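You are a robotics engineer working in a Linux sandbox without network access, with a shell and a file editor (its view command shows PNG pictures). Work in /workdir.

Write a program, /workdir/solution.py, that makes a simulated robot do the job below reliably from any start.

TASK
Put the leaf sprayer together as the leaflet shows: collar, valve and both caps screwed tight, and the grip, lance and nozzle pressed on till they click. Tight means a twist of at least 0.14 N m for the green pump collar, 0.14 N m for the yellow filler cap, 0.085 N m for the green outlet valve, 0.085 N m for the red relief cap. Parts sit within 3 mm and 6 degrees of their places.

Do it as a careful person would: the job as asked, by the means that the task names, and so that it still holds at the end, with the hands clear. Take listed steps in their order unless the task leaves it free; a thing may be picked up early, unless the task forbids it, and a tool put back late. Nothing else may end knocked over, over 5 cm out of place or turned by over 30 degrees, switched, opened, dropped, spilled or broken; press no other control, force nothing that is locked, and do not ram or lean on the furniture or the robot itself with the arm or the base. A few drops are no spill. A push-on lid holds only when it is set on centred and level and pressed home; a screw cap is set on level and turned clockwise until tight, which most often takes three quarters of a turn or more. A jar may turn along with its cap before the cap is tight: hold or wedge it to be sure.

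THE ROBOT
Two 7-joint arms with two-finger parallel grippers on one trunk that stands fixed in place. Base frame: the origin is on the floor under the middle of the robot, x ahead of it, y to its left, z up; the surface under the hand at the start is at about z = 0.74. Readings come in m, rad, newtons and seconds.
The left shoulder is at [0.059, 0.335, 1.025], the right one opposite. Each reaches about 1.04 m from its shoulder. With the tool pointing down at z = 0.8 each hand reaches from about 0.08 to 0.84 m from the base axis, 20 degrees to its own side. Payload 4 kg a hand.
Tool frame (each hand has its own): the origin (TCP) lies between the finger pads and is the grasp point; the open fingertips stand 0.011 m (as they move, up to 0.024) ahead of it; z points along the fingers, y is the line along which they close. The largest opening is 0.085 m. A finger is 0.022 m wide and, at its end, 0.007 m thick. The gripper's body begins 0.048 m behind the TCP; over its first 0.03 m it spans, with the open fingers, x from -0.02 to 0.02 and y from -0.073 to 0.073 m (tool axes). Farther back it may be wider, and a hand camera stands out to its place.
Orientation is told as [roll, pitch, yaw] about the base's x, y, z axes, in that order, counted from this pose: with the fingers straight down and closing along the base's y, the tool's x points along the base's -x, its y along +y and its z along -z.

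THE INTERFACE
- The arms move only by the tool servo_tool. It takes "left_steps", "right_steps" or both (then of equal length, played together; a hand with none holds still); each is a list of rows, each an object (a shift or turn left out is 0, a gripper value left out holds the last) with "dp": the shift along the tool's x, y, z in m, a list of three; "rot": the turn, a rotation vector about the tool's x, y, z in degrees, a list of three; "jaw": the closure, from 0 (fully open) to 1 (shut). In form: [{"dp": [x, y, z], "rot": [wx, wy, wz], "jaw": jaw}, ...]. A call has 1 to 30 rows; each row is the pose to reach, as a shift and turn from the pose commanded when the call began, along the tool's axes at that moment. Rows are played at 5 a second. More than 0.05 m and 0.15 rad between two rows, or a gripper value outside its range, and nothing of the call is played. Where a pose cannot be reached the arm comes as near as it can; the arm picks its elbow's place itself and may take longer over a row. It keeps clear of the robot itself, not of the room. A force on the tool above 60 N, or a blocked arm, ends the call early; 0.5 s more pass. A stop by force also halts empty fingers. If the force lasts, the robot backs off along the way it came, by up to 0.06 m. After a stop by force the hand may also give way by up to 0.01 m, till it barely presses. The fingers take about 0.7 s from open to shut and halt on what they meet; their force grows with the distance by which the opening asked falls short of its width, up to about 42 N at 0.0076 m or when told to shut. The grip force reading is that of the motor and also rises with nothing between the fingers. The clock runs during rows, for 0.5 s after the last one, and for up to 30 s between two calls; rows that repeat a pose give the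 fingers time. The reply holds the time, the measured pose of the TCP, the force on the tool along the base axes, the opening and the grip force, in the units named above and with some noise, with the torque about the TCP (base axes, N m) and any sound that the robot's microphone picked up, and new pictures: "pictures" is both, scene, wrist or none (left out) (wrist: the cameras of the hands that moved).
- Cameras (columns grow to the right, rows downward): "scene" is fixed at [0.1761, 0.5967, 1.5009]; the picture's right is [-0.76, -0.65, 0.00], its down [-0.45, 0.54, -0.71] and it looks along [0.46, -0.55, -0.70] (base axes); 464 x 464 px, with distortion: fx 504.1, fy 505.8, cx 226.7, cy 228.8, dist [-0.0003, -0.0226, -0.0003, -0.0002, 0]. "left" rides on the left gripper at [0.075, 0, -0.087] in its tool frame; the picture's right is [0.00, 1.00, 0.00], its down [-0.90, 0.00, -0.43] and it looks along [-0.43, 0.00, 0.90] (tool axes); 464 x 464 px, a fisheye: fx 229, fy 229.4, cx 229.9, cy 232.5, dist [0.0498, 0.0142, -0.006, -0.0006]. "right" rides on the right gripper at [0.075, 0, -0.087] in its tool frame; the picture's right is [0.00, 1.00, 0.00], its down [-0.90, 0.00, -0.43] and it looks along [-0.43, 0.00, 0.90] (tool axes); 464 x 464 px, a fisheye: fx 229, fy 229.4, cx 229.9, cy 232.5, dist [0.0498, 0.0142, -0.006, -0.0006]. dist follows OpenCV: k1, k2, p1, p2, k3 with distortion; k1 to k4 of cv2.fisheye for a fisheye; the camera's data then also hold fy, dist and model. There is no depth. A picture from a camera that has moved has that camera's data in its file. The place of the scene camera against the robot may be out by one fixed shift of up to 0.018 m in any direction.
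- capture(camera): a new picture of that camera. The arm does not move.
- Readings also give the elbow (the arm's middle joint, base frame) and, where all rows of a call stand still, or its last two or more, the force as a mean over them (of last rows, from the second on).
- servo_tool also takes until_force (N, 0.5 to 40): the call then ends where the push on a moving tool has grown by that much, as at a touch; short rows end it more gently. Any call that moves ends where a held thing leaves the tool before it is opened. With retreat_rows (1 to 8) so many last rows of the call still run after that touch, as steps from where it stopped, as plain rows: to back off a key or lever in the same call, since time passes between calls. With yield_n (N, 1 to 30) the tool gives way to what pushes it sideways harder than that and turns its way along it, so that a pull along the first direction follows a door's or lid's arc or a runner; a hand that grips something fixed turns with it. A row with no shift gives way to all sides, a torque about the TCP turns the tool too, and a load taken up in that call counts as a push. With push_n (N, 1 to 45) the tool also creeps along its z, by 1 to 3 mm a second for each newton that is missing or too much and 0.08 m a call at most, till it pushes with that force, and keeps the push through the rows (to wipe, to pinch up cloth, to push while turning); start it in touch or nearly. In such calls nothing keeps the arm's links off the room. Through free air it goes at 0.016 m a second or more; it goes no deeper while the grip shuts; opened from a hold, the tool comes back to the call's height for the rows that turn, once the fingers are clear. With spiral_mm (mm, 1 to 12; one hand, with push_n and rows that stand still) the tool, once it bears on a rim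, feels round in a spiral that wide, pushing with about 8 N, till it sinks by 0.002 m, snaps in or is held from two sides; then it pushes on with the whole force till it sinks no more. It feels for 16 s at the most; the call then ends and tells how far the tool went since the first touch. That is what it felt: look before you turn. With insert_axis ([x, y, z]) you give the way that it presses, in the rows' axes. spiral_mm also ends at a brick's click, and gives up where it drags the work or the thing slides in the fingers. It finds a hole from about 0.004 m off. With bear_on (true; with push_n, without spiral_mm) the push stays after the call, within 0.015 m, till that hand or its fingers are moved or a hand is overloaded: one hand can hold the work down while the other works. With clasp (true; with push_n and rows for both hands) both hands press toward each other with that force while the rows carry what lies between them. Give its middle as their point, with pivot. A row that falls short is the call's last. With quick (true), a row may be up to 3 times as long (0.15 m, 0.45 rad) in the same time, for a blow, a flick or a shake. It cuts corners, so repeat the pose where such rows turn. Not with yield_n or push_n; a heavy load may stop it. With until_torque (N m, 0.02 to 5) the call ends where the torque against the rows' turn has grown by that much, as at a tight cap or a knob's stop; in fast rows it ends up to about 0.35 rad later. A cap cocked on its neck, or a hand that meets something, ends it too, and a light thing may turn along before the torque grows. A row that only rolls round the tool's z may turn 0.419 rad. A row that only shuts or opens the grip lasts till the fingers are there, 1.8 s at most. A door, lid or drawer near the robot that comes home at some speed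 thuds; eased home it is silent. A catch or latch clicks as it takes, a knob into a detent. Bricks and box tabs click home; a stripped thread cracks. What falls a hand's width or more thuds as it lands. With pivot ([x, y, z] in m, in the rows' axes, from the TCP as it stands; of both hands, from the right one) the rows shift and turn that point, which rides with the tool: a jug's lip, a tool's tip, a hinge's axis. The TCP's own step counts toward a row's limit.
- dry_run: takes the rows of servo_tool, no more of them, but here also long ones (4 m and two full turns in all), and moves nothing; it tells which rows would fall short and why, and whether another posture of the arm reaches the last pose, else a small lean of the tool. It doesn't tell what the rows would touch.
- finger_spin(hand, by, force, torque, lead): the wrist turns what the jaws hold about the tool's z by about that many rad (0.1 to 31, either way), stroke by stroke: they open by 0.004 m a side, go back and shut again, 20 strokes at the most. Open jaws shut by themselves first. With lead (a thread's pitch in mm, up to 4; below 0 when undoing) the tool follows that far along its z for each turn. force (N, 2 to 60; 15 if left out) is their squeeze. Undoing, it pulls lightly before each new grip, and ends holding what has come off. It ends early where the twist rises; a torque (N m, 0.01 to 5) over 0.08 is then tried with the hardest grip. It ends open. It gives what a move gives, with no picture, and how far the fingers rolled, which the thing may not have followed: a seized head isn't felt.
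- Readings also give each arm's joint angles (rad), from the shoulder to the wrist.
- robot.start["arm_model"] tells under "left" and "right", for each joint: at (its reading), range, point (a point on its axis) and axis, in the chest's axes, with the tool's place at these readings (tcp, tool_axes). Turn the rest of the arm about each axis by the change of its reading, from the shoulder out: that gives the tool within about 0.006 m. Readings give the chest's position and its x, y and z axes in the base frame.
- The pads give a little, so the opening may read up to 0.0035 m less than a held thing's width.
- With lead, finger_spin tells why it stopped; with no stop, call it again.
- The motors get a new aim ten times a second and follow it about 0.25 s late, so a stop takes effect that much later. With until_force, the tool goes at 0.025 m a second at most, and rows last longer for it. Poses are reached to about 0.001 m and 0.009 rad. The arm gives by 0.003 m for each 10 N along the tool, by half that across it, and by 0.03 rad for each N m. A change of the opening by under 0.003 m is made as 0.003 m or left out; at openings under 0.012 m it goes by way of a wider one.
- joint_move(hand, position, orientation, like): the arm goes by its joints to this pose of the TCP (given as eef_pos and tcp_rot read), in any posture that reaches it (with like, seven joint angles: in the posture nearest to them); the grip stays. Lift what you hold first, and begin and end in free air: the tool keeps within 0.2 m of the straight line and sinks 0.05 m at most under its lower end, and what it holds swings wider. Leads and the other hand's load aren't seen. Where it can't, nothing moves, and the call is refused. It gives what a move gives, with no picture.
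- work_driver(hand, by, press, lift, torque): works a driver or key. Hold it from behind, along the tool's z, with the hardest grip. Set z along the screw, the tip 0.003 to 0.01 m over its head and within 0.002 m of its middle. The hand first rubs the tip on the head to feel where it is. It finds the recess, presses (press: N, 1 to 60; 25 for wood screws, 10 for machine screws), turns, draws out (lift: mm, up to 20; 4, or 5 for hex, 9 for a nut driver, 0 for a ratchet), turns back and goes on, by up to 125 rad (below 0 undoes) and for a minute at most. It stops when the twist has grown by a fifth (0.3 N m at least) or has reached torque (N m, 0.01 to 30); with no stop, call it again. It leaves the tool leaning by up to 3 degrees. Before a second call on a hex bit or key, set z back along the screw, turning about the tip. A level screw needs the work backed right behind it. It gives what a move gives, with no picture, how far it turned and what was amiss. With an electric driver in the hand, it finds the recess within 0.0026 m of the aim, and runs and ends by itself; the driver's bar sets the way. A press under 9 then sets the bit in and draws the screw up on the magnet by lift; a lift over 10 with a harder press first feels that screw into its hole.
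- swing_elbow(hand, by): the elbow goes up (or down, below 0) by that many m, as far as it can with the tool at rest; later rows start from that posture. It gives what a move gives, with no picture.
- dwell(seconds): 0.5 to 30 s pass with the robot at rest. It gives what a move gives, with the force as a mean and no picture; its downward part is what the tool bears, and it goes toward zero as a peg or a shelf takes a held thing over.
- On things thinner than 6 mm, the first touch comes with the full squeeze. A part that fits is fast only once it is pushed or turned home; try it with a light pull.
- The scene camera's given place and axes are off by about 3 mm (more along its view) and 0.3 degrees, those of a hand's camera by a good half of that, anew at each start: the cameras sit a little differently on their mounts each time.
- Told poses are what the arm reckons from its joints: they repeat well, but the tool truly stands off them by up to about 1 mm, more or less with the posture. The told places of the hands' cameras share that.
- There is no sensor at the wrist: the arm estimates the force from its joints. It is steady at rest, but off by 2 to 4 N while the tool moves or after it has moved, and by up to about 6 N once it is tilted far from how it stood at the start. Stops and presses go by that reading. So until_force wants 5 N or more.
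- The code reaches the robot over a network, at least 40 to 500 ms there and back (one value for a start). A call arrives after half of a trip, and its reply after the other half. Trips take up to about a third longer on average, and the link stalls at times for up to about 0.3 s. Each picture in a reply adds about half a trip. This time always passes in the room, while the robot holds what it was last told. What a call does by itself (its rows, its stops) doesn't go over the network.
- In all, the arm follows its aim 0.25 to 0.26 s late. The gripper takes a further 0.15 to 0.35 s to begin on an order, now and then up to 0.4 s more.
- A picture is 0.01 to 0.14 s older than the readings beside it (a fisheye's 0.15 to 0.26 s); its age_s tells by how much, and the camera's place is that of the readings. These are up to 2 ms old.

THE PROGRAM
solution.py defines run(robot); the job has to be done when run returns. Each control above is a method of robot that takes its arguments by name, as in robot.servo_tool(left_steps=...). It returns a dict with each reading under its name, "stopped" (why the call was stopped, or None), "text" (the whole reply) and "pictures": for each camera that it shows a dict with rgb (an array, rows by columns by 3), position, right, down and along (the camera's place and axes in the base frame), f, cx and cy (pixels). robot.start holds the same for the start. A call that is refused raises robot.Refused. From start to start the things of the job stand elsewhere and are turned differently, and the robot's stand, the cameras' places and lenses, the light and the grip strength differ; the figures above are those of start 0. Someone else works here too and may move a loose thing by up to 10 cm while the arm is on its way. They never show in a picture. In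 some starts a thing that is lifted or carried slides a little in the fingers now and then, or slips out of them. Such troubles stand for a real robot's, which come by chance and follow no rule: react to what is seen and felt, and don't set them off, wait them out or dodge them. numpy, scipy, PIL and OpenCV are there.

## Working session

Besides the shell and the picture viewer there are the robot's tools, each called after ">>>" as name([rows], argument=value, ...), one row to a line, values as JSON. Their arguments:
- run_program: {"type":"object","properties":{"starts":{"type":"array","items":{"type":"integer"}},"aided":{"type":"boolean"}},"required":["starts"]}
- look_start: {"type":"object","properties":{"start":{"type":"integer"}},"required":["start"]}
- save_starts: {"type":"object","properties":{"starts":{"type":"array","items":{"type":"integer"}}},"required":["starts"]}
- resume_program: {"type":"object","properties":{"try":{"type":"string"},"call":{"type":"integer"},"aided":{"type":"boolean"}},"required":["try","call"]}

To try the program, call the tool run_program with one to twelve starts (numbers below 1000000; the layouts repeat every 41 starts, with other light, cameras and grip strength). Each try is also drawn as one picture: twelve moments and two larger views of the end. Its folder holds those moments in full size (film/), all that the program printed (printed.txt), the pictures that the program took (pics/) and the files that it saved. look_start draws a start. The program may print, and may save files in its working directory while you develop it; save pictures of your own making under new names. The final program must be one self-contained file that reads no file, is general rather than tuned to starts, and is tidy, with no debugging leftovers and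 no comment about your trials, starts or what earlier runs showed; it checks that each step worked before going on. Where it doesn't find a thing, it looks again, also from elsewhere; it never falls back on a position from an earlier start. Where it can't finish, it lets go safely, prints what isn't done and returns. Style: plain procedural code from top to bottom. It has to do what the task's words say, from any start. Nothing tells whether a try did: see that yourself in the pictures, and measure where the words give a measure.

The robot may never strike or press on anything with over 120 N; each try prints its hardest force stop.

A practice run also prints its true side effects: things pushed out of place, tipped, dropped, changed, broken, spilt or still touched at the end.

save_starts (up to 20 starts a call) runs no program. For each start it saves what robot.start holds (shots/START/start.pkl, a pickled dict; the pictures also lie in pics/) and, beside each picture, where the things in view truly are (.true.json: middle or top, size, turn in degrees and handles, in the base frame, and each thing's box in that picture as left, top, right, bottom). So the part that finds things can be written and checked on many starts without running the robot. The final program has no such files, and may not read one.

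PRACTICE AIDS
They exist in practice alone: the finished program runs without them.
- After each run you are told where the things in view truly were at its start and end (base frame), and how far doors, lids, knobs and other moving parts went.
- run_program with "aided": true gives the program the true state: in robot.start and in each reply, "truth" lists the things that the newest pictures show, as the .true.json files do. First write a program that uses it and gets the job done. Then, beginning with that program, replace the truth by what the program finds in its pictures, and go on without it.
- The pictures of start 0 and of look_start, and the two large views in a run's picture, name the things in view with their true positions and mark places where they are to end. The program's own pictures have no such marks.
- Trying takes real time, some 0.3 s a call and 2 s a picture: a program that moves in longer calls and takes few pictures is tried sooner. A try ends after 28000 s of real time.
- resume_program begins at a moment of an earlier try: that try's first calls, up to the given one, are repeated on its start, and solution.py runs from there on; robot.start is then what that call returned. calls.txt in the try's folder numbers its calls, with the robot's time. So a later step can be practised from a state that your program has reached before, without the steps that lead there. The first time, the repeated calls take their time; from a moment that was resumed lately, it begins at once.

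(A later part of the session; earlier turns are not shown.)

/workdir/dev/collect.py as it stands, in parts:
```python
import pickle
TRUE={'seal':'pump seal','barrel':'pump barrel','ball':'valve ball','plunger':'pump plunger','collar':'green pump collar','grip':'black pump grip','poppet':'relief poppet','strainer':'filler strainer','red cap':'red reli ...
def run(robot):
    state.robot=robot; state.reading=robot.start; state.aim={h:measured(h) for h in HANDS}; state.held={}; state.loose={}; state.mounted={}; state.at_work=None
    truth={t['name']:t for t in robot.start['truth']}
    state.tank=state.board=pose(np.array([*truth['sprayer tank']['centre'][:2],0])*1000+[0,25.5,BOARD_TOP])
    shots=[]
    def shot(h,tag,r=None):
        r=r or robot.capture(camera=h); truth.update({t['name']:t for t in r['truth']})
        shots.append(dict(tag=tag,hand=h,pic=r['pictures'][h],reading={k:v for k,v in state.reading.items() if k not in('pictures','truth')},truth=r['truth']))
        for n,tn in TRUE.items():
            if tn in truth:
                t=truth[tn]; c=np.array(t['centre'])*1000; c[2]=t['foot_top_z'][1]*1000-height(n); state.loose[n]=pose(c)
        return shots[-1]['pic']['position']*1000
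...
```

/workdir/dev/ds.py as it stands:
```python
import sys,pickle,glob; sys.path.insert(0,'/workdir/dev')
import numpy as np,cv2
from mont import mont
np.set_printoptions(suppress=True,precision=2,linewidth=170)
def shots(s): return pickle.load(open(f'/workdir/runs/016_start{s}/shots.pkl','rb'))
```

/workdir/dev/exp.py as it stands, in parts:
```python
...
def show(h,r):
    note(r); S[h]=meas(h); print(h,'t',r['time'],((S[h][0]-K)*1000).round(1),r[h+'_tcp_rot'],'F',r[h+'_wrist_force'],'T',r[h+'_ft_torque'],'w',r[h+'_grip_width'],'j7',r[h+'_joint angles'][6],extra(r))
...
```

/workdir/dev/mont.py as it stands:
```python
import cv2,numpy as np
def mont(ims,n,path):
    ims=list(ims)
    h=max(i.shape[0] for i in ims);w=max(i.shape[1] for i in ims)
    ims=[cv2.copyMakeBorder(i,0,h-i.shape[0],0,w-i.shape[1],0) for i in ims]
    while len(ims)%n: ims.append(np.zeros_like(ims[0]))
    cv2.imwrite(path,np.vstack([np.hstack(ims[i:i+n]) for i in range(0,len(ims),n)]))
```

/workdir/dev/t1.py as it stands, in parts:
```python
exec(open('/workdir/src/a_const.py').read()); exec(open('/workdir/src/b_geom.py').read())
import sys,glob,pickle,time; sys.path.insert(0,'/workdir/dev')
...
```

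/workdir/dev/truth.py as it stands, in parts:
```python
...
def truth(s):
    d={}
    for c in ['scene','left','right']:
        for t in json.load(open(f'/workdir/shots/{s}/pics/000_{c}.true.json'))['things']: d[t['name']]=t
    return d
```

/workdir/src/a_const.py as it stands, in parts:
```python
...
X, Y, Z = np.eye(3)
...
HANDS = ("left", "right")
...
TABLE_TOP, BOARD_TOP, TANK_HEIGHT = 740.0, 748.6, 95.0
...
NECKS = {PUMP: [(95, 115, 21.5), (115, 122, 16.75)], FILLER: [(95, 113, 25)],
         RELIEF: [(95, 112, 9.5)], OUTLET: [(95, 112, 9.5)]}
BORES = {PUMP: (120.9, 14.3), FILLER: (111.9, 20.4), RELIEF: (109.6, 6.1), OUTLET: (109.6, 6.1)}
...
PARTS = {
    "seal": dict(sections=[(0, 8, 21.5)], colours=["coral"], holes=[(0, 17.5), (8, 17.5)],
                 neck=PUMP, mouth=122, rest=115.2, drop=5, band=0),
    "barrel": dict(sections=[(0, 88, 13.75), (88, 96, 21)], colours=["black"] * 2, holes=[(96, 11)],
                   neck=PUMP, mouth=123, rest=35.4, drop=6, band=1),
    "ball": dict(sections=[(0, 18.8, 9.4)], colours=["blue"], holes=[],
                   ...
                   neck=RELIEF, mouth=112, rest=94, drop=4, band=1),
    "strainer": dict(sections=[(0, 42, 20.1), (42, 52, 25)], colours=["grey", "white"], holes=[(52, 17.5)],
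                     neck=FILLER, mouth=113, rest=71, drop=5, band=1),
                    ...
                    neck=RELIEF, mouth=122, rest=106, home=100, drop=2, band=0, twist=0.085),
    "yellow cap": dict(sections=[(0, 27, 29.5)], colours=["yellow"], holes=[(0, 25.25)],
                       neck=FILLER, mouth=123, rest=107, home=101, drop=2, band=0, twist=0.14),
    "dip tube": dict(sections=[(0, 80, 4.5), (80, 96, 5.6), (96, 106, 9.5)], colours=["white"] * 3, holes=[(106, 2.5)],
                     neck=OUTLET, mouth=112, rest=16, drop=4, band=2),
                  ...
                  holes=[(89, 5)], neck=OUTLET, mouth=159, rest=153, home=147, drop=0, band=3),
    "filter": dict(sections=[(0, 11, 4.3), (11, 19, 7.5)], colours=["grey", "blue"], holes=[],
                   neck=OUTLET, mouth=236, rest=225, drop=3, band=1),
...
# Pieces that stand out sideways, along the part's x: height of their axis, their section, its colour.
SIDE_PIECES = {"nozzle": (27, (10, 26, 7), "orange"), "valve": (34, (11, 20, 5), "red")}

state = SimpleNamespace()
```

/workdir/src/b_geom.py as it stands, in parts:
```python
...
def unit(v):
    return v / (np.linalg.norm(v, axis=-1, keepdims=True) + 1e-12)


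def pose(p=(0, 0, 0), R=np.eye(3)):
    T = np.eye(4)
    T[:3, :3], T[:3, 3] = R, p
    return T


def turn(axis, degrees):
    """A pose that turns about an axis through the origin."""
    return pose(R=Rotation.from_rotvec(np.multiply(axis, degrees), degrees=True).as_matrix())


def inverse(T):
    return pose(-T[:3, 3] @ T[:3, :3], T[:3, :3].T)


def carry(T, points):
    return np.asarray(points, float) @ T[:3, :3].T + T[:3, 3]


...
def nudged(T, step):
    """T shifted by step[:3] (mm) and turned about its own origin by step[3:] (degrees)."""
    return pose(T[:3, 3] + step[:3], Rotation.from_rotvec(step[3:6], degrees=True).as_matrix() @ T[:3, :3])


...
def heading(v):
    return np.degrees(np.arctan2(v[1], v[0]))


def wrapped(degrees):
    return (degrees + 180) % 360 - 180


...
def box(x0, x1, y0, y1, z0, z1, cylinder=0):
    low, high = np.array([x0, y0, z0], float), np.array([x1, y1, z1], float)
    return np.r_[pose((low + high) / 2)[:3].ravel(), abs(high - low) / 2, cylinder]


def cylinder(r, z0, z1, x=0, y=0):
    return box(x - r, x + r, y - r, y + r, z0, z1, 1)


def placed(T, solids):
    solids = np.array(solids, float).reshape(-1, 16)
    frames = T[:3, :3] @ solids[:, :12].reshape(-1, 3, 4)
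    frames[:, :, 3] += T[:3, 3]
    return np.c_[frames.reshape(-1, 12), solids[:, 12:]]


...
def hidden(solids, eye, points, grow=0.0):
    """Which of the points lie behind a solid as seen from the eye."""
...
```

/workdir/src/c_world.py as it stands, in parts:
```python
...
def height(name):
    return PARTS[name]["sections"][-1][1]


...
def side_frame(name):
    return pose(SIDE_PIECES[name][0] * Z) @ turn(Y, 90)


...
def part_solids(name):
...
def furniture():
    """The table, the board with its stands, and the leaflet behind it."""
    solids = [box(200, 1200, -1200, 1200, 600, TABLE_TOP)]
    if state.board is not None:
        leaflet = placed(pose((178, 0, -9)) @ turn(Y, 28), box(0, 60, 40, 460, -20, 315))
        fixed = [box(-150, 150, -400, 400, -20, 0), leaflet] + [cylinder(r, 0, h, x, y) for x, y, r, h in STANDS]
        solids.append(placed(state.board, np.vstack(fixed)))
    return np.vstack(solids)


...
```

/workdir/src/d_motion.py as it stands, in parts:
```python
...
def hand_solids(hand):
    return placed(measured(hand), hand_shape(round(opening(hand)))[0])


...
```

```bash
cd /workdir && python3 - <<'E'
import re
s=open('src/a_const.py').read()
s=s.replace('''SIDE_PIECES = {"nozzle": (27, (10, 26, 7), "orange"), "valve": (34, (11, 20, 5), "red")}
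''','''SIDE_PIECES = {"nozzle": (27, (10, 26, 7), "orange")}

# Colours against the tank's white: hue and its spread, least and greatest saturation, least and greatest value.
COLOURS = {"coral": (11, 11, 0.56, 2, 0.25, 9), "red": (1, 10, 0.45, 2, 0.15, 9), "orange": (19, 9, 0.64, 2, 0.3, 9),
           "brass": (43, 13, 0.68, 2, 0.18, 9), "yellow": (51, 10, 0.55, 2, 0.3, 9), "green": (138, 35, 0.2, 2, 0.08, 9),
           "blue": (225, 30, 0.25, 2, 0.1, 9), "black": (0, 999, -1, 0.5, -1, 0.4), "white": (0, 999, -1, 0.22, 0.4, 9)}
''')
s=s.replace('colours=["grey", "white"]','colours=["white"] * 2').replace('colours=["grey", "blue"]','colours=[None, "blue"]')
open('src/a_const.py','w').write(s)
s=open('src/c_world.py').read()
s=s.replace("box(0, 60, 40, 460, -20, 315)","box(0, 60, 25, 495, -20, 315)")
open('src/c_world.py','w').write(s)
E
cat > src/e_vision.py <<'E'


# ---------------------------------------------------------------- seeing

def developed(hand, shot):
    """A picture from a hand camera, with what is needed to measure in it."""
    axes = np.array([shot["right"], shot["down"], shot["along"]], float)
    return SimpleNamespace(hand=hand, rgb=np.float32(shot["rgb"]), told=pose(np.multiply(shot["position"], 1000), axes.T),
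                           focal=np.array([shot["f"], shot["fy"]]), centre=np.array([shot["cx"], shot["cy"]]),
                           lens=np.r_[shot["dist"][::-1], 1], hands=np.vstack([hand_solids(h) for h in HANDS]))


def camera(picture):
    return picture.told @ state.mount[picture.hand]


def project(picture, points, mount=np.eye(4)):
    p = carry(inverse(camera(picture) @ mount), points)
    off_axis = np.arctan2(np.hypot(p[..., 0], p[..., 1]), p[..., 2])[..., None]
    return picture.centre + picture.focal * unit(p[..., :2]) * off_axis * np.polyval(picture.lens, off_axis ** 2)


def sight(picture, pixel):
    """The direction in which the camera sees this pixel."""
    p, table = (pixel - picture.centre) / picture.focal, np.linspace(0, 1.5, 300)
    off_axis = np.interp(np.linalg.norm(p), table * np.polyval(picture.lens, table ** 2), table)
    return camera(picture)[:3, :3] @ np.r_[unit(p) * np.sin(off_axis), np.cos(off_axis)]


def in_frame(picture, pixels):
    inside = ((pixels > 3) & (pixels < np.array(picture.rgb.shape[1::-1]) - 4)).all(-1)
    return inside & (np.linalg.norm((pixels - picture.centre) / picture.focal, axis=-1) < 1.14)


def shades(picture, pixels):
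    """The colours at a table of pixels, as shares of white."""
    rgb = cv2.remap(picture.rgb, np.float32(pixels), None, cv2.INTER_LINEAR, borderMode=cv2.BORDER_REPLICATE)
    return rgb / state.white[picture.hand]


def likeness(colour, rgb):
    """From 0 to 1: how well a table of shades matches the colour."""
    hue, spread, s_low, s_high, v_low, v_high = COLOURS[colour]
    h, s, v = cv2.split(cv2.cvtColor(np.float32(rgb), cv2.COLOR_RGB2HSV))
    room = np.minimum.reduce([(spread - abs(wrapped(h - hue))) / 6, (s - s_low) / 0.12,
                              (s_high - s + np.maximum(0.2 - v, 0) * 4) / 0.1, (v - v_low) / 0.1, (v_high - v) / 0.12])
    return np.clip(0.5 + room, 0, 1)


def circle(frame, z, r, kind):
    """Points on a rim, their tangents and their kind."""
    a = np.linspace(0, 2 * np.pi, int(14 + 1.3 * r), endpoint=False)
    radial = np.c_[np.cos(a), np.sin(a), 0 * a]
    return carry(frame, r * radial + z * Z), np.cross(Z, radial) @ frame[:3, :3].T, np.full(len(a), kind, "U8")


@functools.lru_cache(None)
def drawing(name):
    """What the camera can make out of a thing: its rims, its turned pieces and its solids."""
    if name == "tank":
        r, rims, pieces = 6, [circle(pose((*neck, 0)), *bore, "hole") for neck, bore in BORES.items()], []
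        for a, across, along in ((0, 60, 100), (90, 100, 60), (180, 60, 100), (270, 100, 60)):
            frame = turn(Z, a) @ pose((across - r, 0, TANK_HEIGHT - r)) @ turn(X, 90)
            pieces.append((frame, (r - along, along - r, r), "white"))
        solids = [box(-60, 60, r - 100, 100 - r, 0, TANK_HEIGHT - r), box(r - 60, 60 - r, -100, 100, 0, TANK_HEIGHT - r),
                  box(r - 60, 60 - r, r - 100, 100 - r, 0, TANK_HEIGHT)]
        solids += [placed(frame, cylinder(r, *section[:2]))[0] for frame, section, _ in pieces]
        solids += [cylinder(NECKS[neck][-1][2], TANK_HEIGHT, bore[0], *neck) for neck, bore in BORES.items()]
        return rims, pieces, np.array(solids)
    part = PARTS[name]
    pieces = [(np.eye(4), section, colour or "edge") for section, colour in zip(part["sections"], part["colours"])]
    if name in SIDE_PIECES:
        pieces.append((side_frame(name), *SIDE_PIECES[name][1:]))
    rims = [circle(frame, z, r, colour) for frame, s, colour in pieces for z, r in ((s[0], s[2]), (s[1], s[-1]))]
    rims += [circle(np.eye(4), z, r, "coral" if name == "seal" else "hole") for z, r in part["holes"]]
    return rims, pieces, part_solids(name)


def outline(name, eye):
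    """The edges of a thing as seen from the eye, in its own frame: points, outward directions and kinds.

    The kind is the thing's colour on its silhouette, "hole" on the rim of a dark hole, else "edge".
    """
    if name == "ball":
        centre = height(name) / 2 * Z
        facing = pose(centre, Rotation.align_vectors([eye - centre], [Z])[0].as_matrix())
        points, _, kinds = circle(facing, 0, height(name) / 2, "blue")
        return points, unit(points - centre), kinds
    rims, pieces, solids = drawing(name)
    curves = list(rims)
    for frame, s, colour in pieces:
        e, z = carry(inverse(frame), eye), np.linspace(s[0], s[1], int((s[1] - s[0]) / 3.5) + 3)[1:-1, None]
        slope = (s[-1] - s[2]) / (s[1] - s[0])
        cosine = (s[2] + slope * (e[2] - s[0])) / (np.hypot(e[0], e[1]) + 1e-9)
        for side in (1, -1) if abs(cosine) < 1 else ():
            a = np.arctan2(e[1], e[0]) + side * np.arccos(cosine)
            radial = np.array([np.cos(a), np.sin(a), 0])
            curves.append((carry(frame, (s[2] + slope * (z - s[0])) * radial + z * Z),
                           np.tile(frame[:3, :3] @ (Z + slope * radial), (len(z), 1)), np.full(len(z), colour, "U8")))
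    points, tangents, kinds = map(np.concatenate, zip(*curves))
    view = unit(points - eye)
    outward = unit(np.cross(tangents, view))
    plus, minus = (hidden(solids, eye, eye + 3 * (points + side * outward - eye)) for side in (0.8, -0.8))
    hole = kinds == "hole"
    flip = np.where(hole, (outward * np.cross(tangents, Z)).sum(1) < 0, plus & ~minus)
    outward[flip] *= -1
    kinds[(plus == minus) & ~hole] = "edge"
    keep = ~hidden(solids, eye, points - 0.5 * view, -0.25) & ((name != "tank") | (kinds != "edge"))
    return points[keep], outward[keep], kinds[keep]


def in_view(things, T, picture, blockers):
    """The edge points of the things (names and poses in the frame T) that the picture should show.

    Gives the points in that frame, their pixels, their outward directions in the picture, their kinds,
    and the share of all edge points that they make up.
    """
    eye, found, count = camera(picture)[:3, 3], [], 0
    for name, P in things.items():
        points, outward, kinds = outline(name, carry(inverse(T @ P), eye))
        points, outward, count = carry(P, points), outward @ P[:3, :3].T, count + len(points)
        for neighbour, Q in things.items():
            if neighbour != name and neighbour not in ("seal", "ball"):
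                keep = ~hidden(placed(Q, drawing(neighbour)[2]), carry(inverse(T), eye), points, -0.3)
                points, outward, kinds = points[keep], outward[keep], kinds[keep]
        found.append((points, outward, kinds))
    points, outward, kinds = map(np.concatenate, zip(*found))
    world = carry(T, points)
    pixels = project(picture, world)
    normals = unit(project(picture, carry(T, points + outward)) - pixels)
    keep = in_frame(picture, pixels) & ~hidden(picture.hands, eye, world, 1.2) & ~hidden(blockers, eye, world)
    return points[keep], pixels[keep], normals[keep], kinds[keep], keep.sum() / max(count, 1)


def across_edges(picture, pixels, normals, kinds, offsets):
    """Along lines across the edges: the shades, and their likeness to each edge's own colour."""
    rgb = shades(picture, pixels[:, None] + normals[:, None] * offsets[:, None])
    own = np.zeros(rgb.shape[:2])
    for colour in set(kinds) & set(COLOURS):
        own[kinds == colour] = likeness(colour, rgb[kinds == colour])
    return rgb, own


def matches(things, T, picture, blockers, reach):
    """Pairs the edge points with edges in the picture within about reach pixels, and weighs each pair."""
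    points, pixels, normals, kinds, _ = in_view(things, T, picture, blockers)
    if not len(points):
        return points, pixels, normals, np.zeros(0), np.zeros(0)
    offsets = np.arange(-1.5 * reach - 2, 1.5 * reach + 2.1, 0.5)
    rgb, own = across_edges(picture, pixels, normals, kinds, offsets)
    slope = 2 * ndimage.gaussian_filter1d(rgb, 1.1 + reach / 12, axis=1, order=1)
    light = slope.mean(2)
    strength = np.sqrt(light ** 2 + 2 * ((slope - light[..., None]) ** 2).sum(2))
    coloured = np.isin(kinds, list(COLOURS))
    inside, outside = (ndimage.shift(own, (0, by), order=0, mode="nearest") for by in (3, -4))
    gate = np.where(coloured[:, None], 0.12 + 0.88 * inside * (1 - 0.8 * outside), 0.5 if reach < 5 else 0.25)
    gate[kinds == "hole"] = light[kinds == "hole"] > 0
    peak = (strength >= np.roll(strength, 1, 1)) & (strength > np.roll(strength, -1, 1))
    merit = peak * gate * np.tanh(strength / 0.09)
    best, row = (merit * np.exp(-(offsets / reach) ** 2))[:, 1:-1].argmax(1) + 1, np.arange(len(points))
    before, at, after = (strength[row, best + k] for k in (-1, 0, 1))
    found = offsets[best] + np.clip(0.25 * (before - after) / np.minimum(before - 2 * at + after, -1e-9), -0.25, 0.25)
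    return points, pixels + normals * found[:, None], normals, coloured, merit[row, best]


def fit(things, T, pictures, blockers, slack, pivot=None, reaches=(9, 6, 3, 2, 1.5), calibrate=False):
    """Moves the frame T till the edges of the things lie on those in the pictures.

    slack: how far it may be off, in mm along and in degrees about the axes of the pose pivot.
    With calibrate, the place of the camera on its hand is put right too.
    """
    pivot = T if pivot is None else pivot
    slack = np.r_[slack, 0.4, [3, 3, 3, 0.5, 0.5, 0.5] if calibrate else []]
    x, lever = np.zeros(len(slack)), inverse(pivot) @ T

    def moved(x):
        return pivot @ nudged(np.eye(4), x[:6]) @ lever

    def mount(x):
        return nudged(np.eye(4), x[7:]) if calibrate else np.eye(4)

    def misfit(x):
        return np.concatenate([((project(picture, carry(moved(x), points), mount(x)) - pixels) * normals).sum(1)
                               + x[6] * coloured for picture, (points, pixels, normals, coloured, _) in zip(pictures, pairs)])

    for reach in reaches:
        pairs = [matches(things, moved(x), picture, blockers, reach) for picture in pictures]
        weights, r, step = np.concatenate([pair[-1] for pair in pairs]), misfit(x), 0 * x
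        J = np.array([(misfit(x + 0.02 * d) - r) / 0.02 for d in np.eye(len(x))]).T
        for spread in np.array([1, 0.7, 0.5, 0.35, 0.35, 0.35]) * reach:
            w = weights / (1 + ((r + J @ step) / spread) ** 2) * 3 / (1 + reach)
            prior = 1 / (slack ** 2 + (x + step) ** 2 / 6)
            step = np.linalg.solve(J.T * w @ J + np.diag(prior), -J.T * w @ r - prior * x)
        x = x + step
        if calibrate:
            state.mount[pictures[0].hand] = state.mount[pictures[0].hand] @ mount(x)
            x[7:] = 0
    return moved(x)


def support(things, T, picture, blockers, offsets=(2.0,)):
    """From 0 to 1: how well the picture bears the things out, and how much of them it should show."""
    _, pixels, normals, kinds, share = in_view(things, T, picture, blockers)
    if len(kinds) < 6:
        return 0.0, 0.0
    rgb, own = across_edges(picture, pixels, normals, kinds, np.r_[np.negative(offsets), offsets])
    (rgb_in, rgb_out), (own_in, own_out) = ([half.mean(1) for half in np.split(a, 2, axis=1)] for a in (rgb, own))
    contrast = np.tanh(np.linalg.norm(rgb_in - rgb_out, axis=1) / 0.2)
    votes = np.where(np.isin(kinds, list(COLOURS)), own_in * np.maximum(1 - own_out, contrast / 2), contrast)
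    votes[kinds == "hole"] *= (rgb_out - rgb_in).sum(1)[kinds == "hole"] > 0
    return np.average(votes, weights=np.where(kinds == "edge", 0.25, 1)), share
E
cat > dev/vt.py <<'E'
exec(open('/workdir/dev/ds.py').read())
import time
for f in sorted(glob.glob('/workdir/src/[a-z]_*.py')): exec(compile(open(f).read(),f,'exec'))
TRUE={'seal':'pump seal','barrel':'pump barrel','ball':'valve ball','plunger':'pump plunger','collar':'green pump collar','grip':'black pump grip','poppet':'relief poppet','strainer':'filler strainer','red cap':'red relief cap','yellow cap':'yellow filler cap','dip tube':'dip tube','valve':'green outlet valve','lance':'brass lance','filter':'nozzle filter','nozzle':'orange nozzle'}
def reset():
    state.mount={h:np.eye(4) for h in HANDS}; state.white={h:np.float32([215,210,198]) for h in HANDS}
    state.loose={}; state.mounted={}; state.held={}; state.tank=state.board=None
def load_set(s):
    reset(); S=shots(s); P=[]
    for sh in S:
        state.reading=sh['reading']; p=developed(sh['hand'],sh['pic']); p.tag=sh['tag']; p.truth={t['name']:t for t in sh['truth']}; P.append(p)
    return P
def true_tank(P):
    t=[p.truth['sprayer tank'] for p in P if 'sprayer tank' in p.truth][0]
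    return pose(np.array([*t['centre'][:2],0])*1000+[0,25.5,BOARD_TOP])
NONE=np.zeros((0,16))
def draw(p,things,T,blockers=NONE,half=None,size=300,centre=None,dots=True):
    _,px,n,k,_=in_view(things,T,p,blockers)
    allp=project(p,carry(T,[[0,0,15]])) if not len(px) else px
    c=(allp.min(0)+allp.max(0))/2 if centre is None else centre; half=half or max(14,np.ptp(allp,axis=0).max()/2+10); s=size/(2*half)
    M=np.array([[s,0,size/2-s*c[0]],[0,s,size/2-s*c[1]]]); im=cv2.warpAffine(np.uint8(p.rgb)[:,:,::-1].copy(),M,(size,size),flags=cv2.INTER_CUBIC)
    if dots:
        for q,kk in zip(px,k): cv2.circle(im,tuple(np.round((q@M[:,:2].T+M[:,2])*16).astype(int).tolist()),14,(0,255,255) if kk=='edge' else (255,0,255) if kk=='hole' else (255,255,0),-1,cv2.LINE_AA,4)
    return im
def label(im,t): cv2.putText(im,t,(2,12),0,.42,(0,0,0),3); cv2.putText(im,t,(2,12),0,.42,(255,255,255),1); return im
E
cat > dev/t2.py <<'E'
exec(open('/workdir/dev/vt.py').read())
ims=[]
for s in (0,7,9,12,18,19,26,29):
    P=load_set(s); K=true_tank(P)
    for h in HANDS:
        V=[p for p in P if p.tag=='tank' and p.hand==h]
        if not V: continue
        t=time.time()
        T=fit({'tank':np.eye(4)},nudged(K,np.array([5,-6,0,0,0,3])),V,NONE,[15,15,1,.1,.1,8],reaches=(12,8,5,3,2,2,1.5,1.5),calibrate=True)
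        M=state.mount[h]
        each=[(fit({'tank':np.eye(4)},T,[p],NONE,[5,5,1,.1,.1,3],reaches=(3,2,1.5))-T)[:3,3] for p in V]
        print(s,h[0],(T-K)[:3,3],round(heading(T[:3,0]),2),'mount',M[:3,3],Rotation.from_matrix(M[:3,:3]).as_rotvec(degrees=True),'each',np.abs(each).max(0),np.array([support({'tank':np.eye(4)},T,p,NONE)[0] for p in V]),round(time.time()-t,1))
        if s in(7,26) and h=='right': ims+=[draw(p,{'tank':np.eye(4)},T,size=600) for p in V[:3]]
mont(ims,3,'pics/m.png')
E
python3 dev/t2.py
```

```text
0 l [ 0.72  0.58 -0.44] 0.13 mount [-0.28 -1.08 -0.19] [0.21 0.02 0.13] each [0.24 0.24 0.3 ] [0.98 0.99 0.98 0.96] 0.3
0 r [-0.48 -0.74 -0.34] 0.16 mount [ 1.21 -1.56 -0.52] [-0.27  0.36 -0.42] each [0.2  0.34 0.12] [0.9  0.9  0.98 0.96] 0.2
7 l [ 0.5   0.1  -0.34] -0.21 mount [0.19 2.08 4.08] [0.14 0.05 0.24] each [0.14 0.2  0.59] [1.   0.99 0.9  1.  ] 0.3
7 r [-0.82  0.6   0.57] 0.43 mount [ 0.4   0.86 -1.86] [-0.06  0.24 -0.02] each [0.47 0.1  0.54] [0.98 0.96 0.82 0.89] 0.3
9 l [-0.09 -0.14 -0.58] 1.21 mount [-1.09  0.43 -1.17] [ 0.14  0.6  -0.95] each [0.27 0.17 0.29] [0.91 0.89 0.96 0.92] 0.3
9 r [-1.79 -0.5  -0.55] 0.34 mount [-0.25  0.19 -1.37] [-0.03  0.4  -0.17] each [0.22 0.12 0.48] [0.98 0.92 0.94 0.98] 0.3
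12 l [-0.04  0.52 -0.19] 0.15 mount [ 0.52 -1.3  -1.12] [-0.05  0.26 -0.3 ] each [0.16 0.16 0.34] [0.97 0.88 0.95 0.94] 0.3
12 r [-0.26 -0.8   1.07] 0.21 mount [-2.3   0.87  2.14] [-0.18  0.55 -0.13] each [0.26 0.12 0.1 ] [0.96 0.92 0.85 0.95] 0.3
18 l [ 0.98  0.38 -0.34] -0.17 mount [-1.59  2.03 -0.14] [ 0.09 -0.07  0.18] each [0.31 0.09 0.16] [0.85 0.88 0.96 0.97] 0.3
18 r [-0.45 -0.42  0.71] 2.07 mount [-3.07 -0.6   0.32] [ 0.25  0.92 -1.87] each [0.48 0.1  0.25] [0.94 0.93 0.86 0.98] 0.3
19 l [-0.4  -0.57 -1.67] 0.62 mount [-0.79 -0.07  1.09] [-0.29  0.38 -0.52] each [0.18 0.3  0.25] [0.76 0.73 0.91 0.83] 0.3
19 r [-0.45 -0.32  0.25] -0.21 mount [ 1.02 -1.25 -0.39] [-0.09 -0.13 -0.07] each [0.18 0.06 0.28] [0.68 0.76 0.7  0.87] 0.3
26 l [ 0.77  0.3  -0.64] 0.16 mount [0.31 1.16 0.54] [ 0.04 -0.   -0.15] each [0.09 0.12 0.23] [0.99 1.   1.   0.97] 0.2
26 r [-1.04  0.95  0.36] -0.8 mount [0.47 0.71 2.13] [-0.11 -0.37  0.62] each [0.15 0.18 0.56] [0.91 0.76 0.8  0.95] 0.3
29 r [-0.52 -1.28  1.34] 0.05 mount [ 0.57  0.21 -3.88] [-0.21  0.02 -0.27] each [0.19 0.18 0.42] [0.65 0.67 0.64 0.79] 0.3
```

View /workdir/pics/m.png

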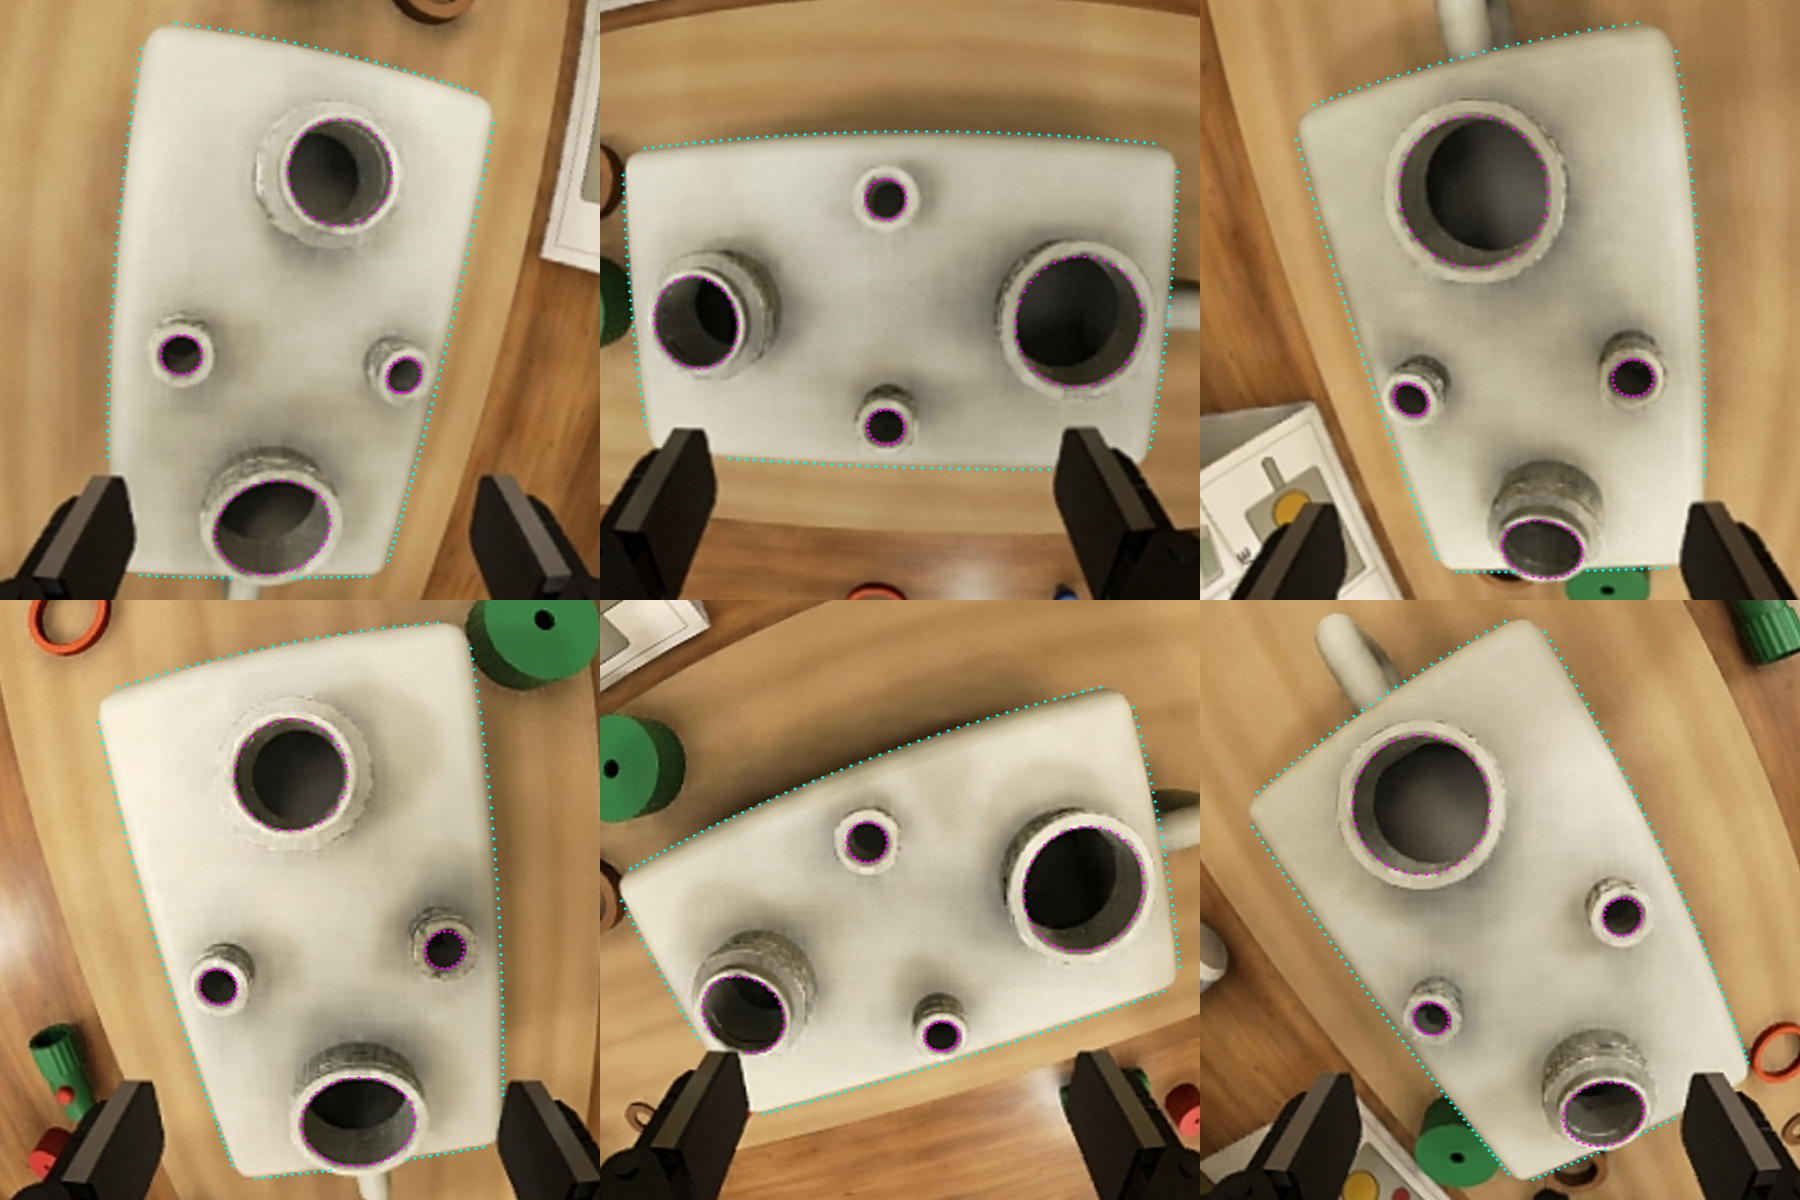

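```bash
cd /workdir && python3 - <<'E'
s=open('src/e_vision.py').read()
s=s.replace('''def project(picture, points, mount=np.eye(4)):
    p = carry(inverse(camera(picture) @ mount), points)''','''def project(picture, points):
    p = carry(inverse(camera(picture)), points)''')
a=s.index('    pivot = T if pivot is None else pivot'); b=s.index('def support(')
s=s[:a]+'''    pivot = T if pivot is None else pivot
    slack = np.r_[slack, 0.4, [1.5, 1.5, 1.5, 0.15, 0.15, 0.15] if calibrate else []]
    x, lever = np.zeros(len(slack)), inverse(pivot) @ T

    def moved(x):
        if calibrate:
            state.mount[pictures[0].hand] = nudged(np.eye(4), x[7:])
        return pivot @ nudged(np.eye(4), x[:6]) @ lever

    def misfit(x):
        T = moved(x)
        return np.concatenate([((project(picture, carry(T, points)) - pixels) * normals).sum(1) + x[6] * coloured
                               for picture, (points, pixels, normals, coloured, _) in zip(pictures, pairs)])

    for reach in reaches:
        pairs = [matches(things, moved(x), picture, blockers, reach) for picture in pictures]
        weights, r, step = np.concatenate([pair[-1] for pair in pairs]), misfit(x), 0 * x
        J = np.array([(misfit(x + 0.02 * d) - r) / 0.02 for d in np.eye(len(x))]).T
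        for spread in np.array([1, 0.7, 0.5, 0.35, 0.35, 0.35]) * reach:
            w = weights / (1 + ((r + J @ step) / spread) ** 2) * 1.5 / (1 + reach)
            prior = 1 / (slack ** 2 + (x + step) ** 2 / 6)
            step = np.linalg.solve(J.T * w @ J + np.diag(prior), -J.T * w @ r - prior * x)
        x = x + step
    return moved(x)


'''+s[b:]
open('src/e_vision.py','w').write(s)
E
cat > dev/t3.py <<'E'
exec(open('/workdir/dev/vt.py').read())
src=open('/workdir/src/e_vision.py').read()
for r in (6,8,10,12):
    exec(src.replace('r, rims, pieces = 6,','r, rims, pieces = %d,'%r))
    R=[];E=[];Y=[];H=[]
    for s in (0,7,9,12,18,19,26,29):
        P=load_set(s); K=true_tank(P)
        for h in HANDS:
            V=[p for p in P if p.tag=='tank' and p.hand==h]
            if not V: continue
            T=fit({'tank':np.eye(4)},nudged(K,np.array([5,-6,0,0,0,3])),V,NONE,[15,15,.5,.1,.1,8],reaches=(12,8,5,3,2,2,1.5,1.5),calibrate=True)
            E+=[(fit({'tank':np.eye(4)},T,[p],NONE,[5,5,1,.1,.1,3],reaches=(3,2,1.5))-T)[:3,3] for p in V]; Y.append([*(T-K)[:3,3],heading(T[:3,0]),*state.mount[h][:3,3]])
            for p in V:
                pts,px,n,c,w=matches({'tank':np.eye(4)},T,p,NONE,2); d=((project(p,carry(T,pts))-px)*n).sum(1)
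                R+=list(d[c&(w>.3)]); H+=list(d[~c&(w>.3)])
    print(r,np.percentile(R,[16,50,84]),np.percentile(H,[16,50,84]),np.std(E,0),np.mean(Y,0),np.std(Y,0))
E
python3 dev/t3.py
```

```text
6 [0.85 1.19 1.56] [-0.53 -0.1   0.25] [0.15 0.15 0.2 ] [-0.2  -0.05 -0.04 -0.02  0.12  0.2  -0.07] [0.67 0.59 0.35 0.18 0.9  1.09 1.66]
8 [0.15 0.46 0.83] [-0.52 -0.1   0.24] [0.14 0.15 0.19] [-0.15 -0.05 -0.01 -0.02  0.13  0.27 -0.09] [0.68 0.6  0.36 0.18 0.91 1.1  1.61]
10 [-0.58 -0.22  0.19] [-0.52 -0.1   0.25] [0.16 0.15 0.21] [-0.09 -0.04  0.03 -0.01  0.14  0.38 -0.05] [0.69 0.61 0.38 0.18 0.91 1.1  1.58]
12 [-1.38 -0.91 -0.37] [-0.53 -0.1   0.27] [0.2  0.18 0.24] [-0.06 -0.05  0.05 -0.01  0.15  0.53 -0.05] [0.69 0.61 0.38 0.18 0.92 1.09 1.59]
```

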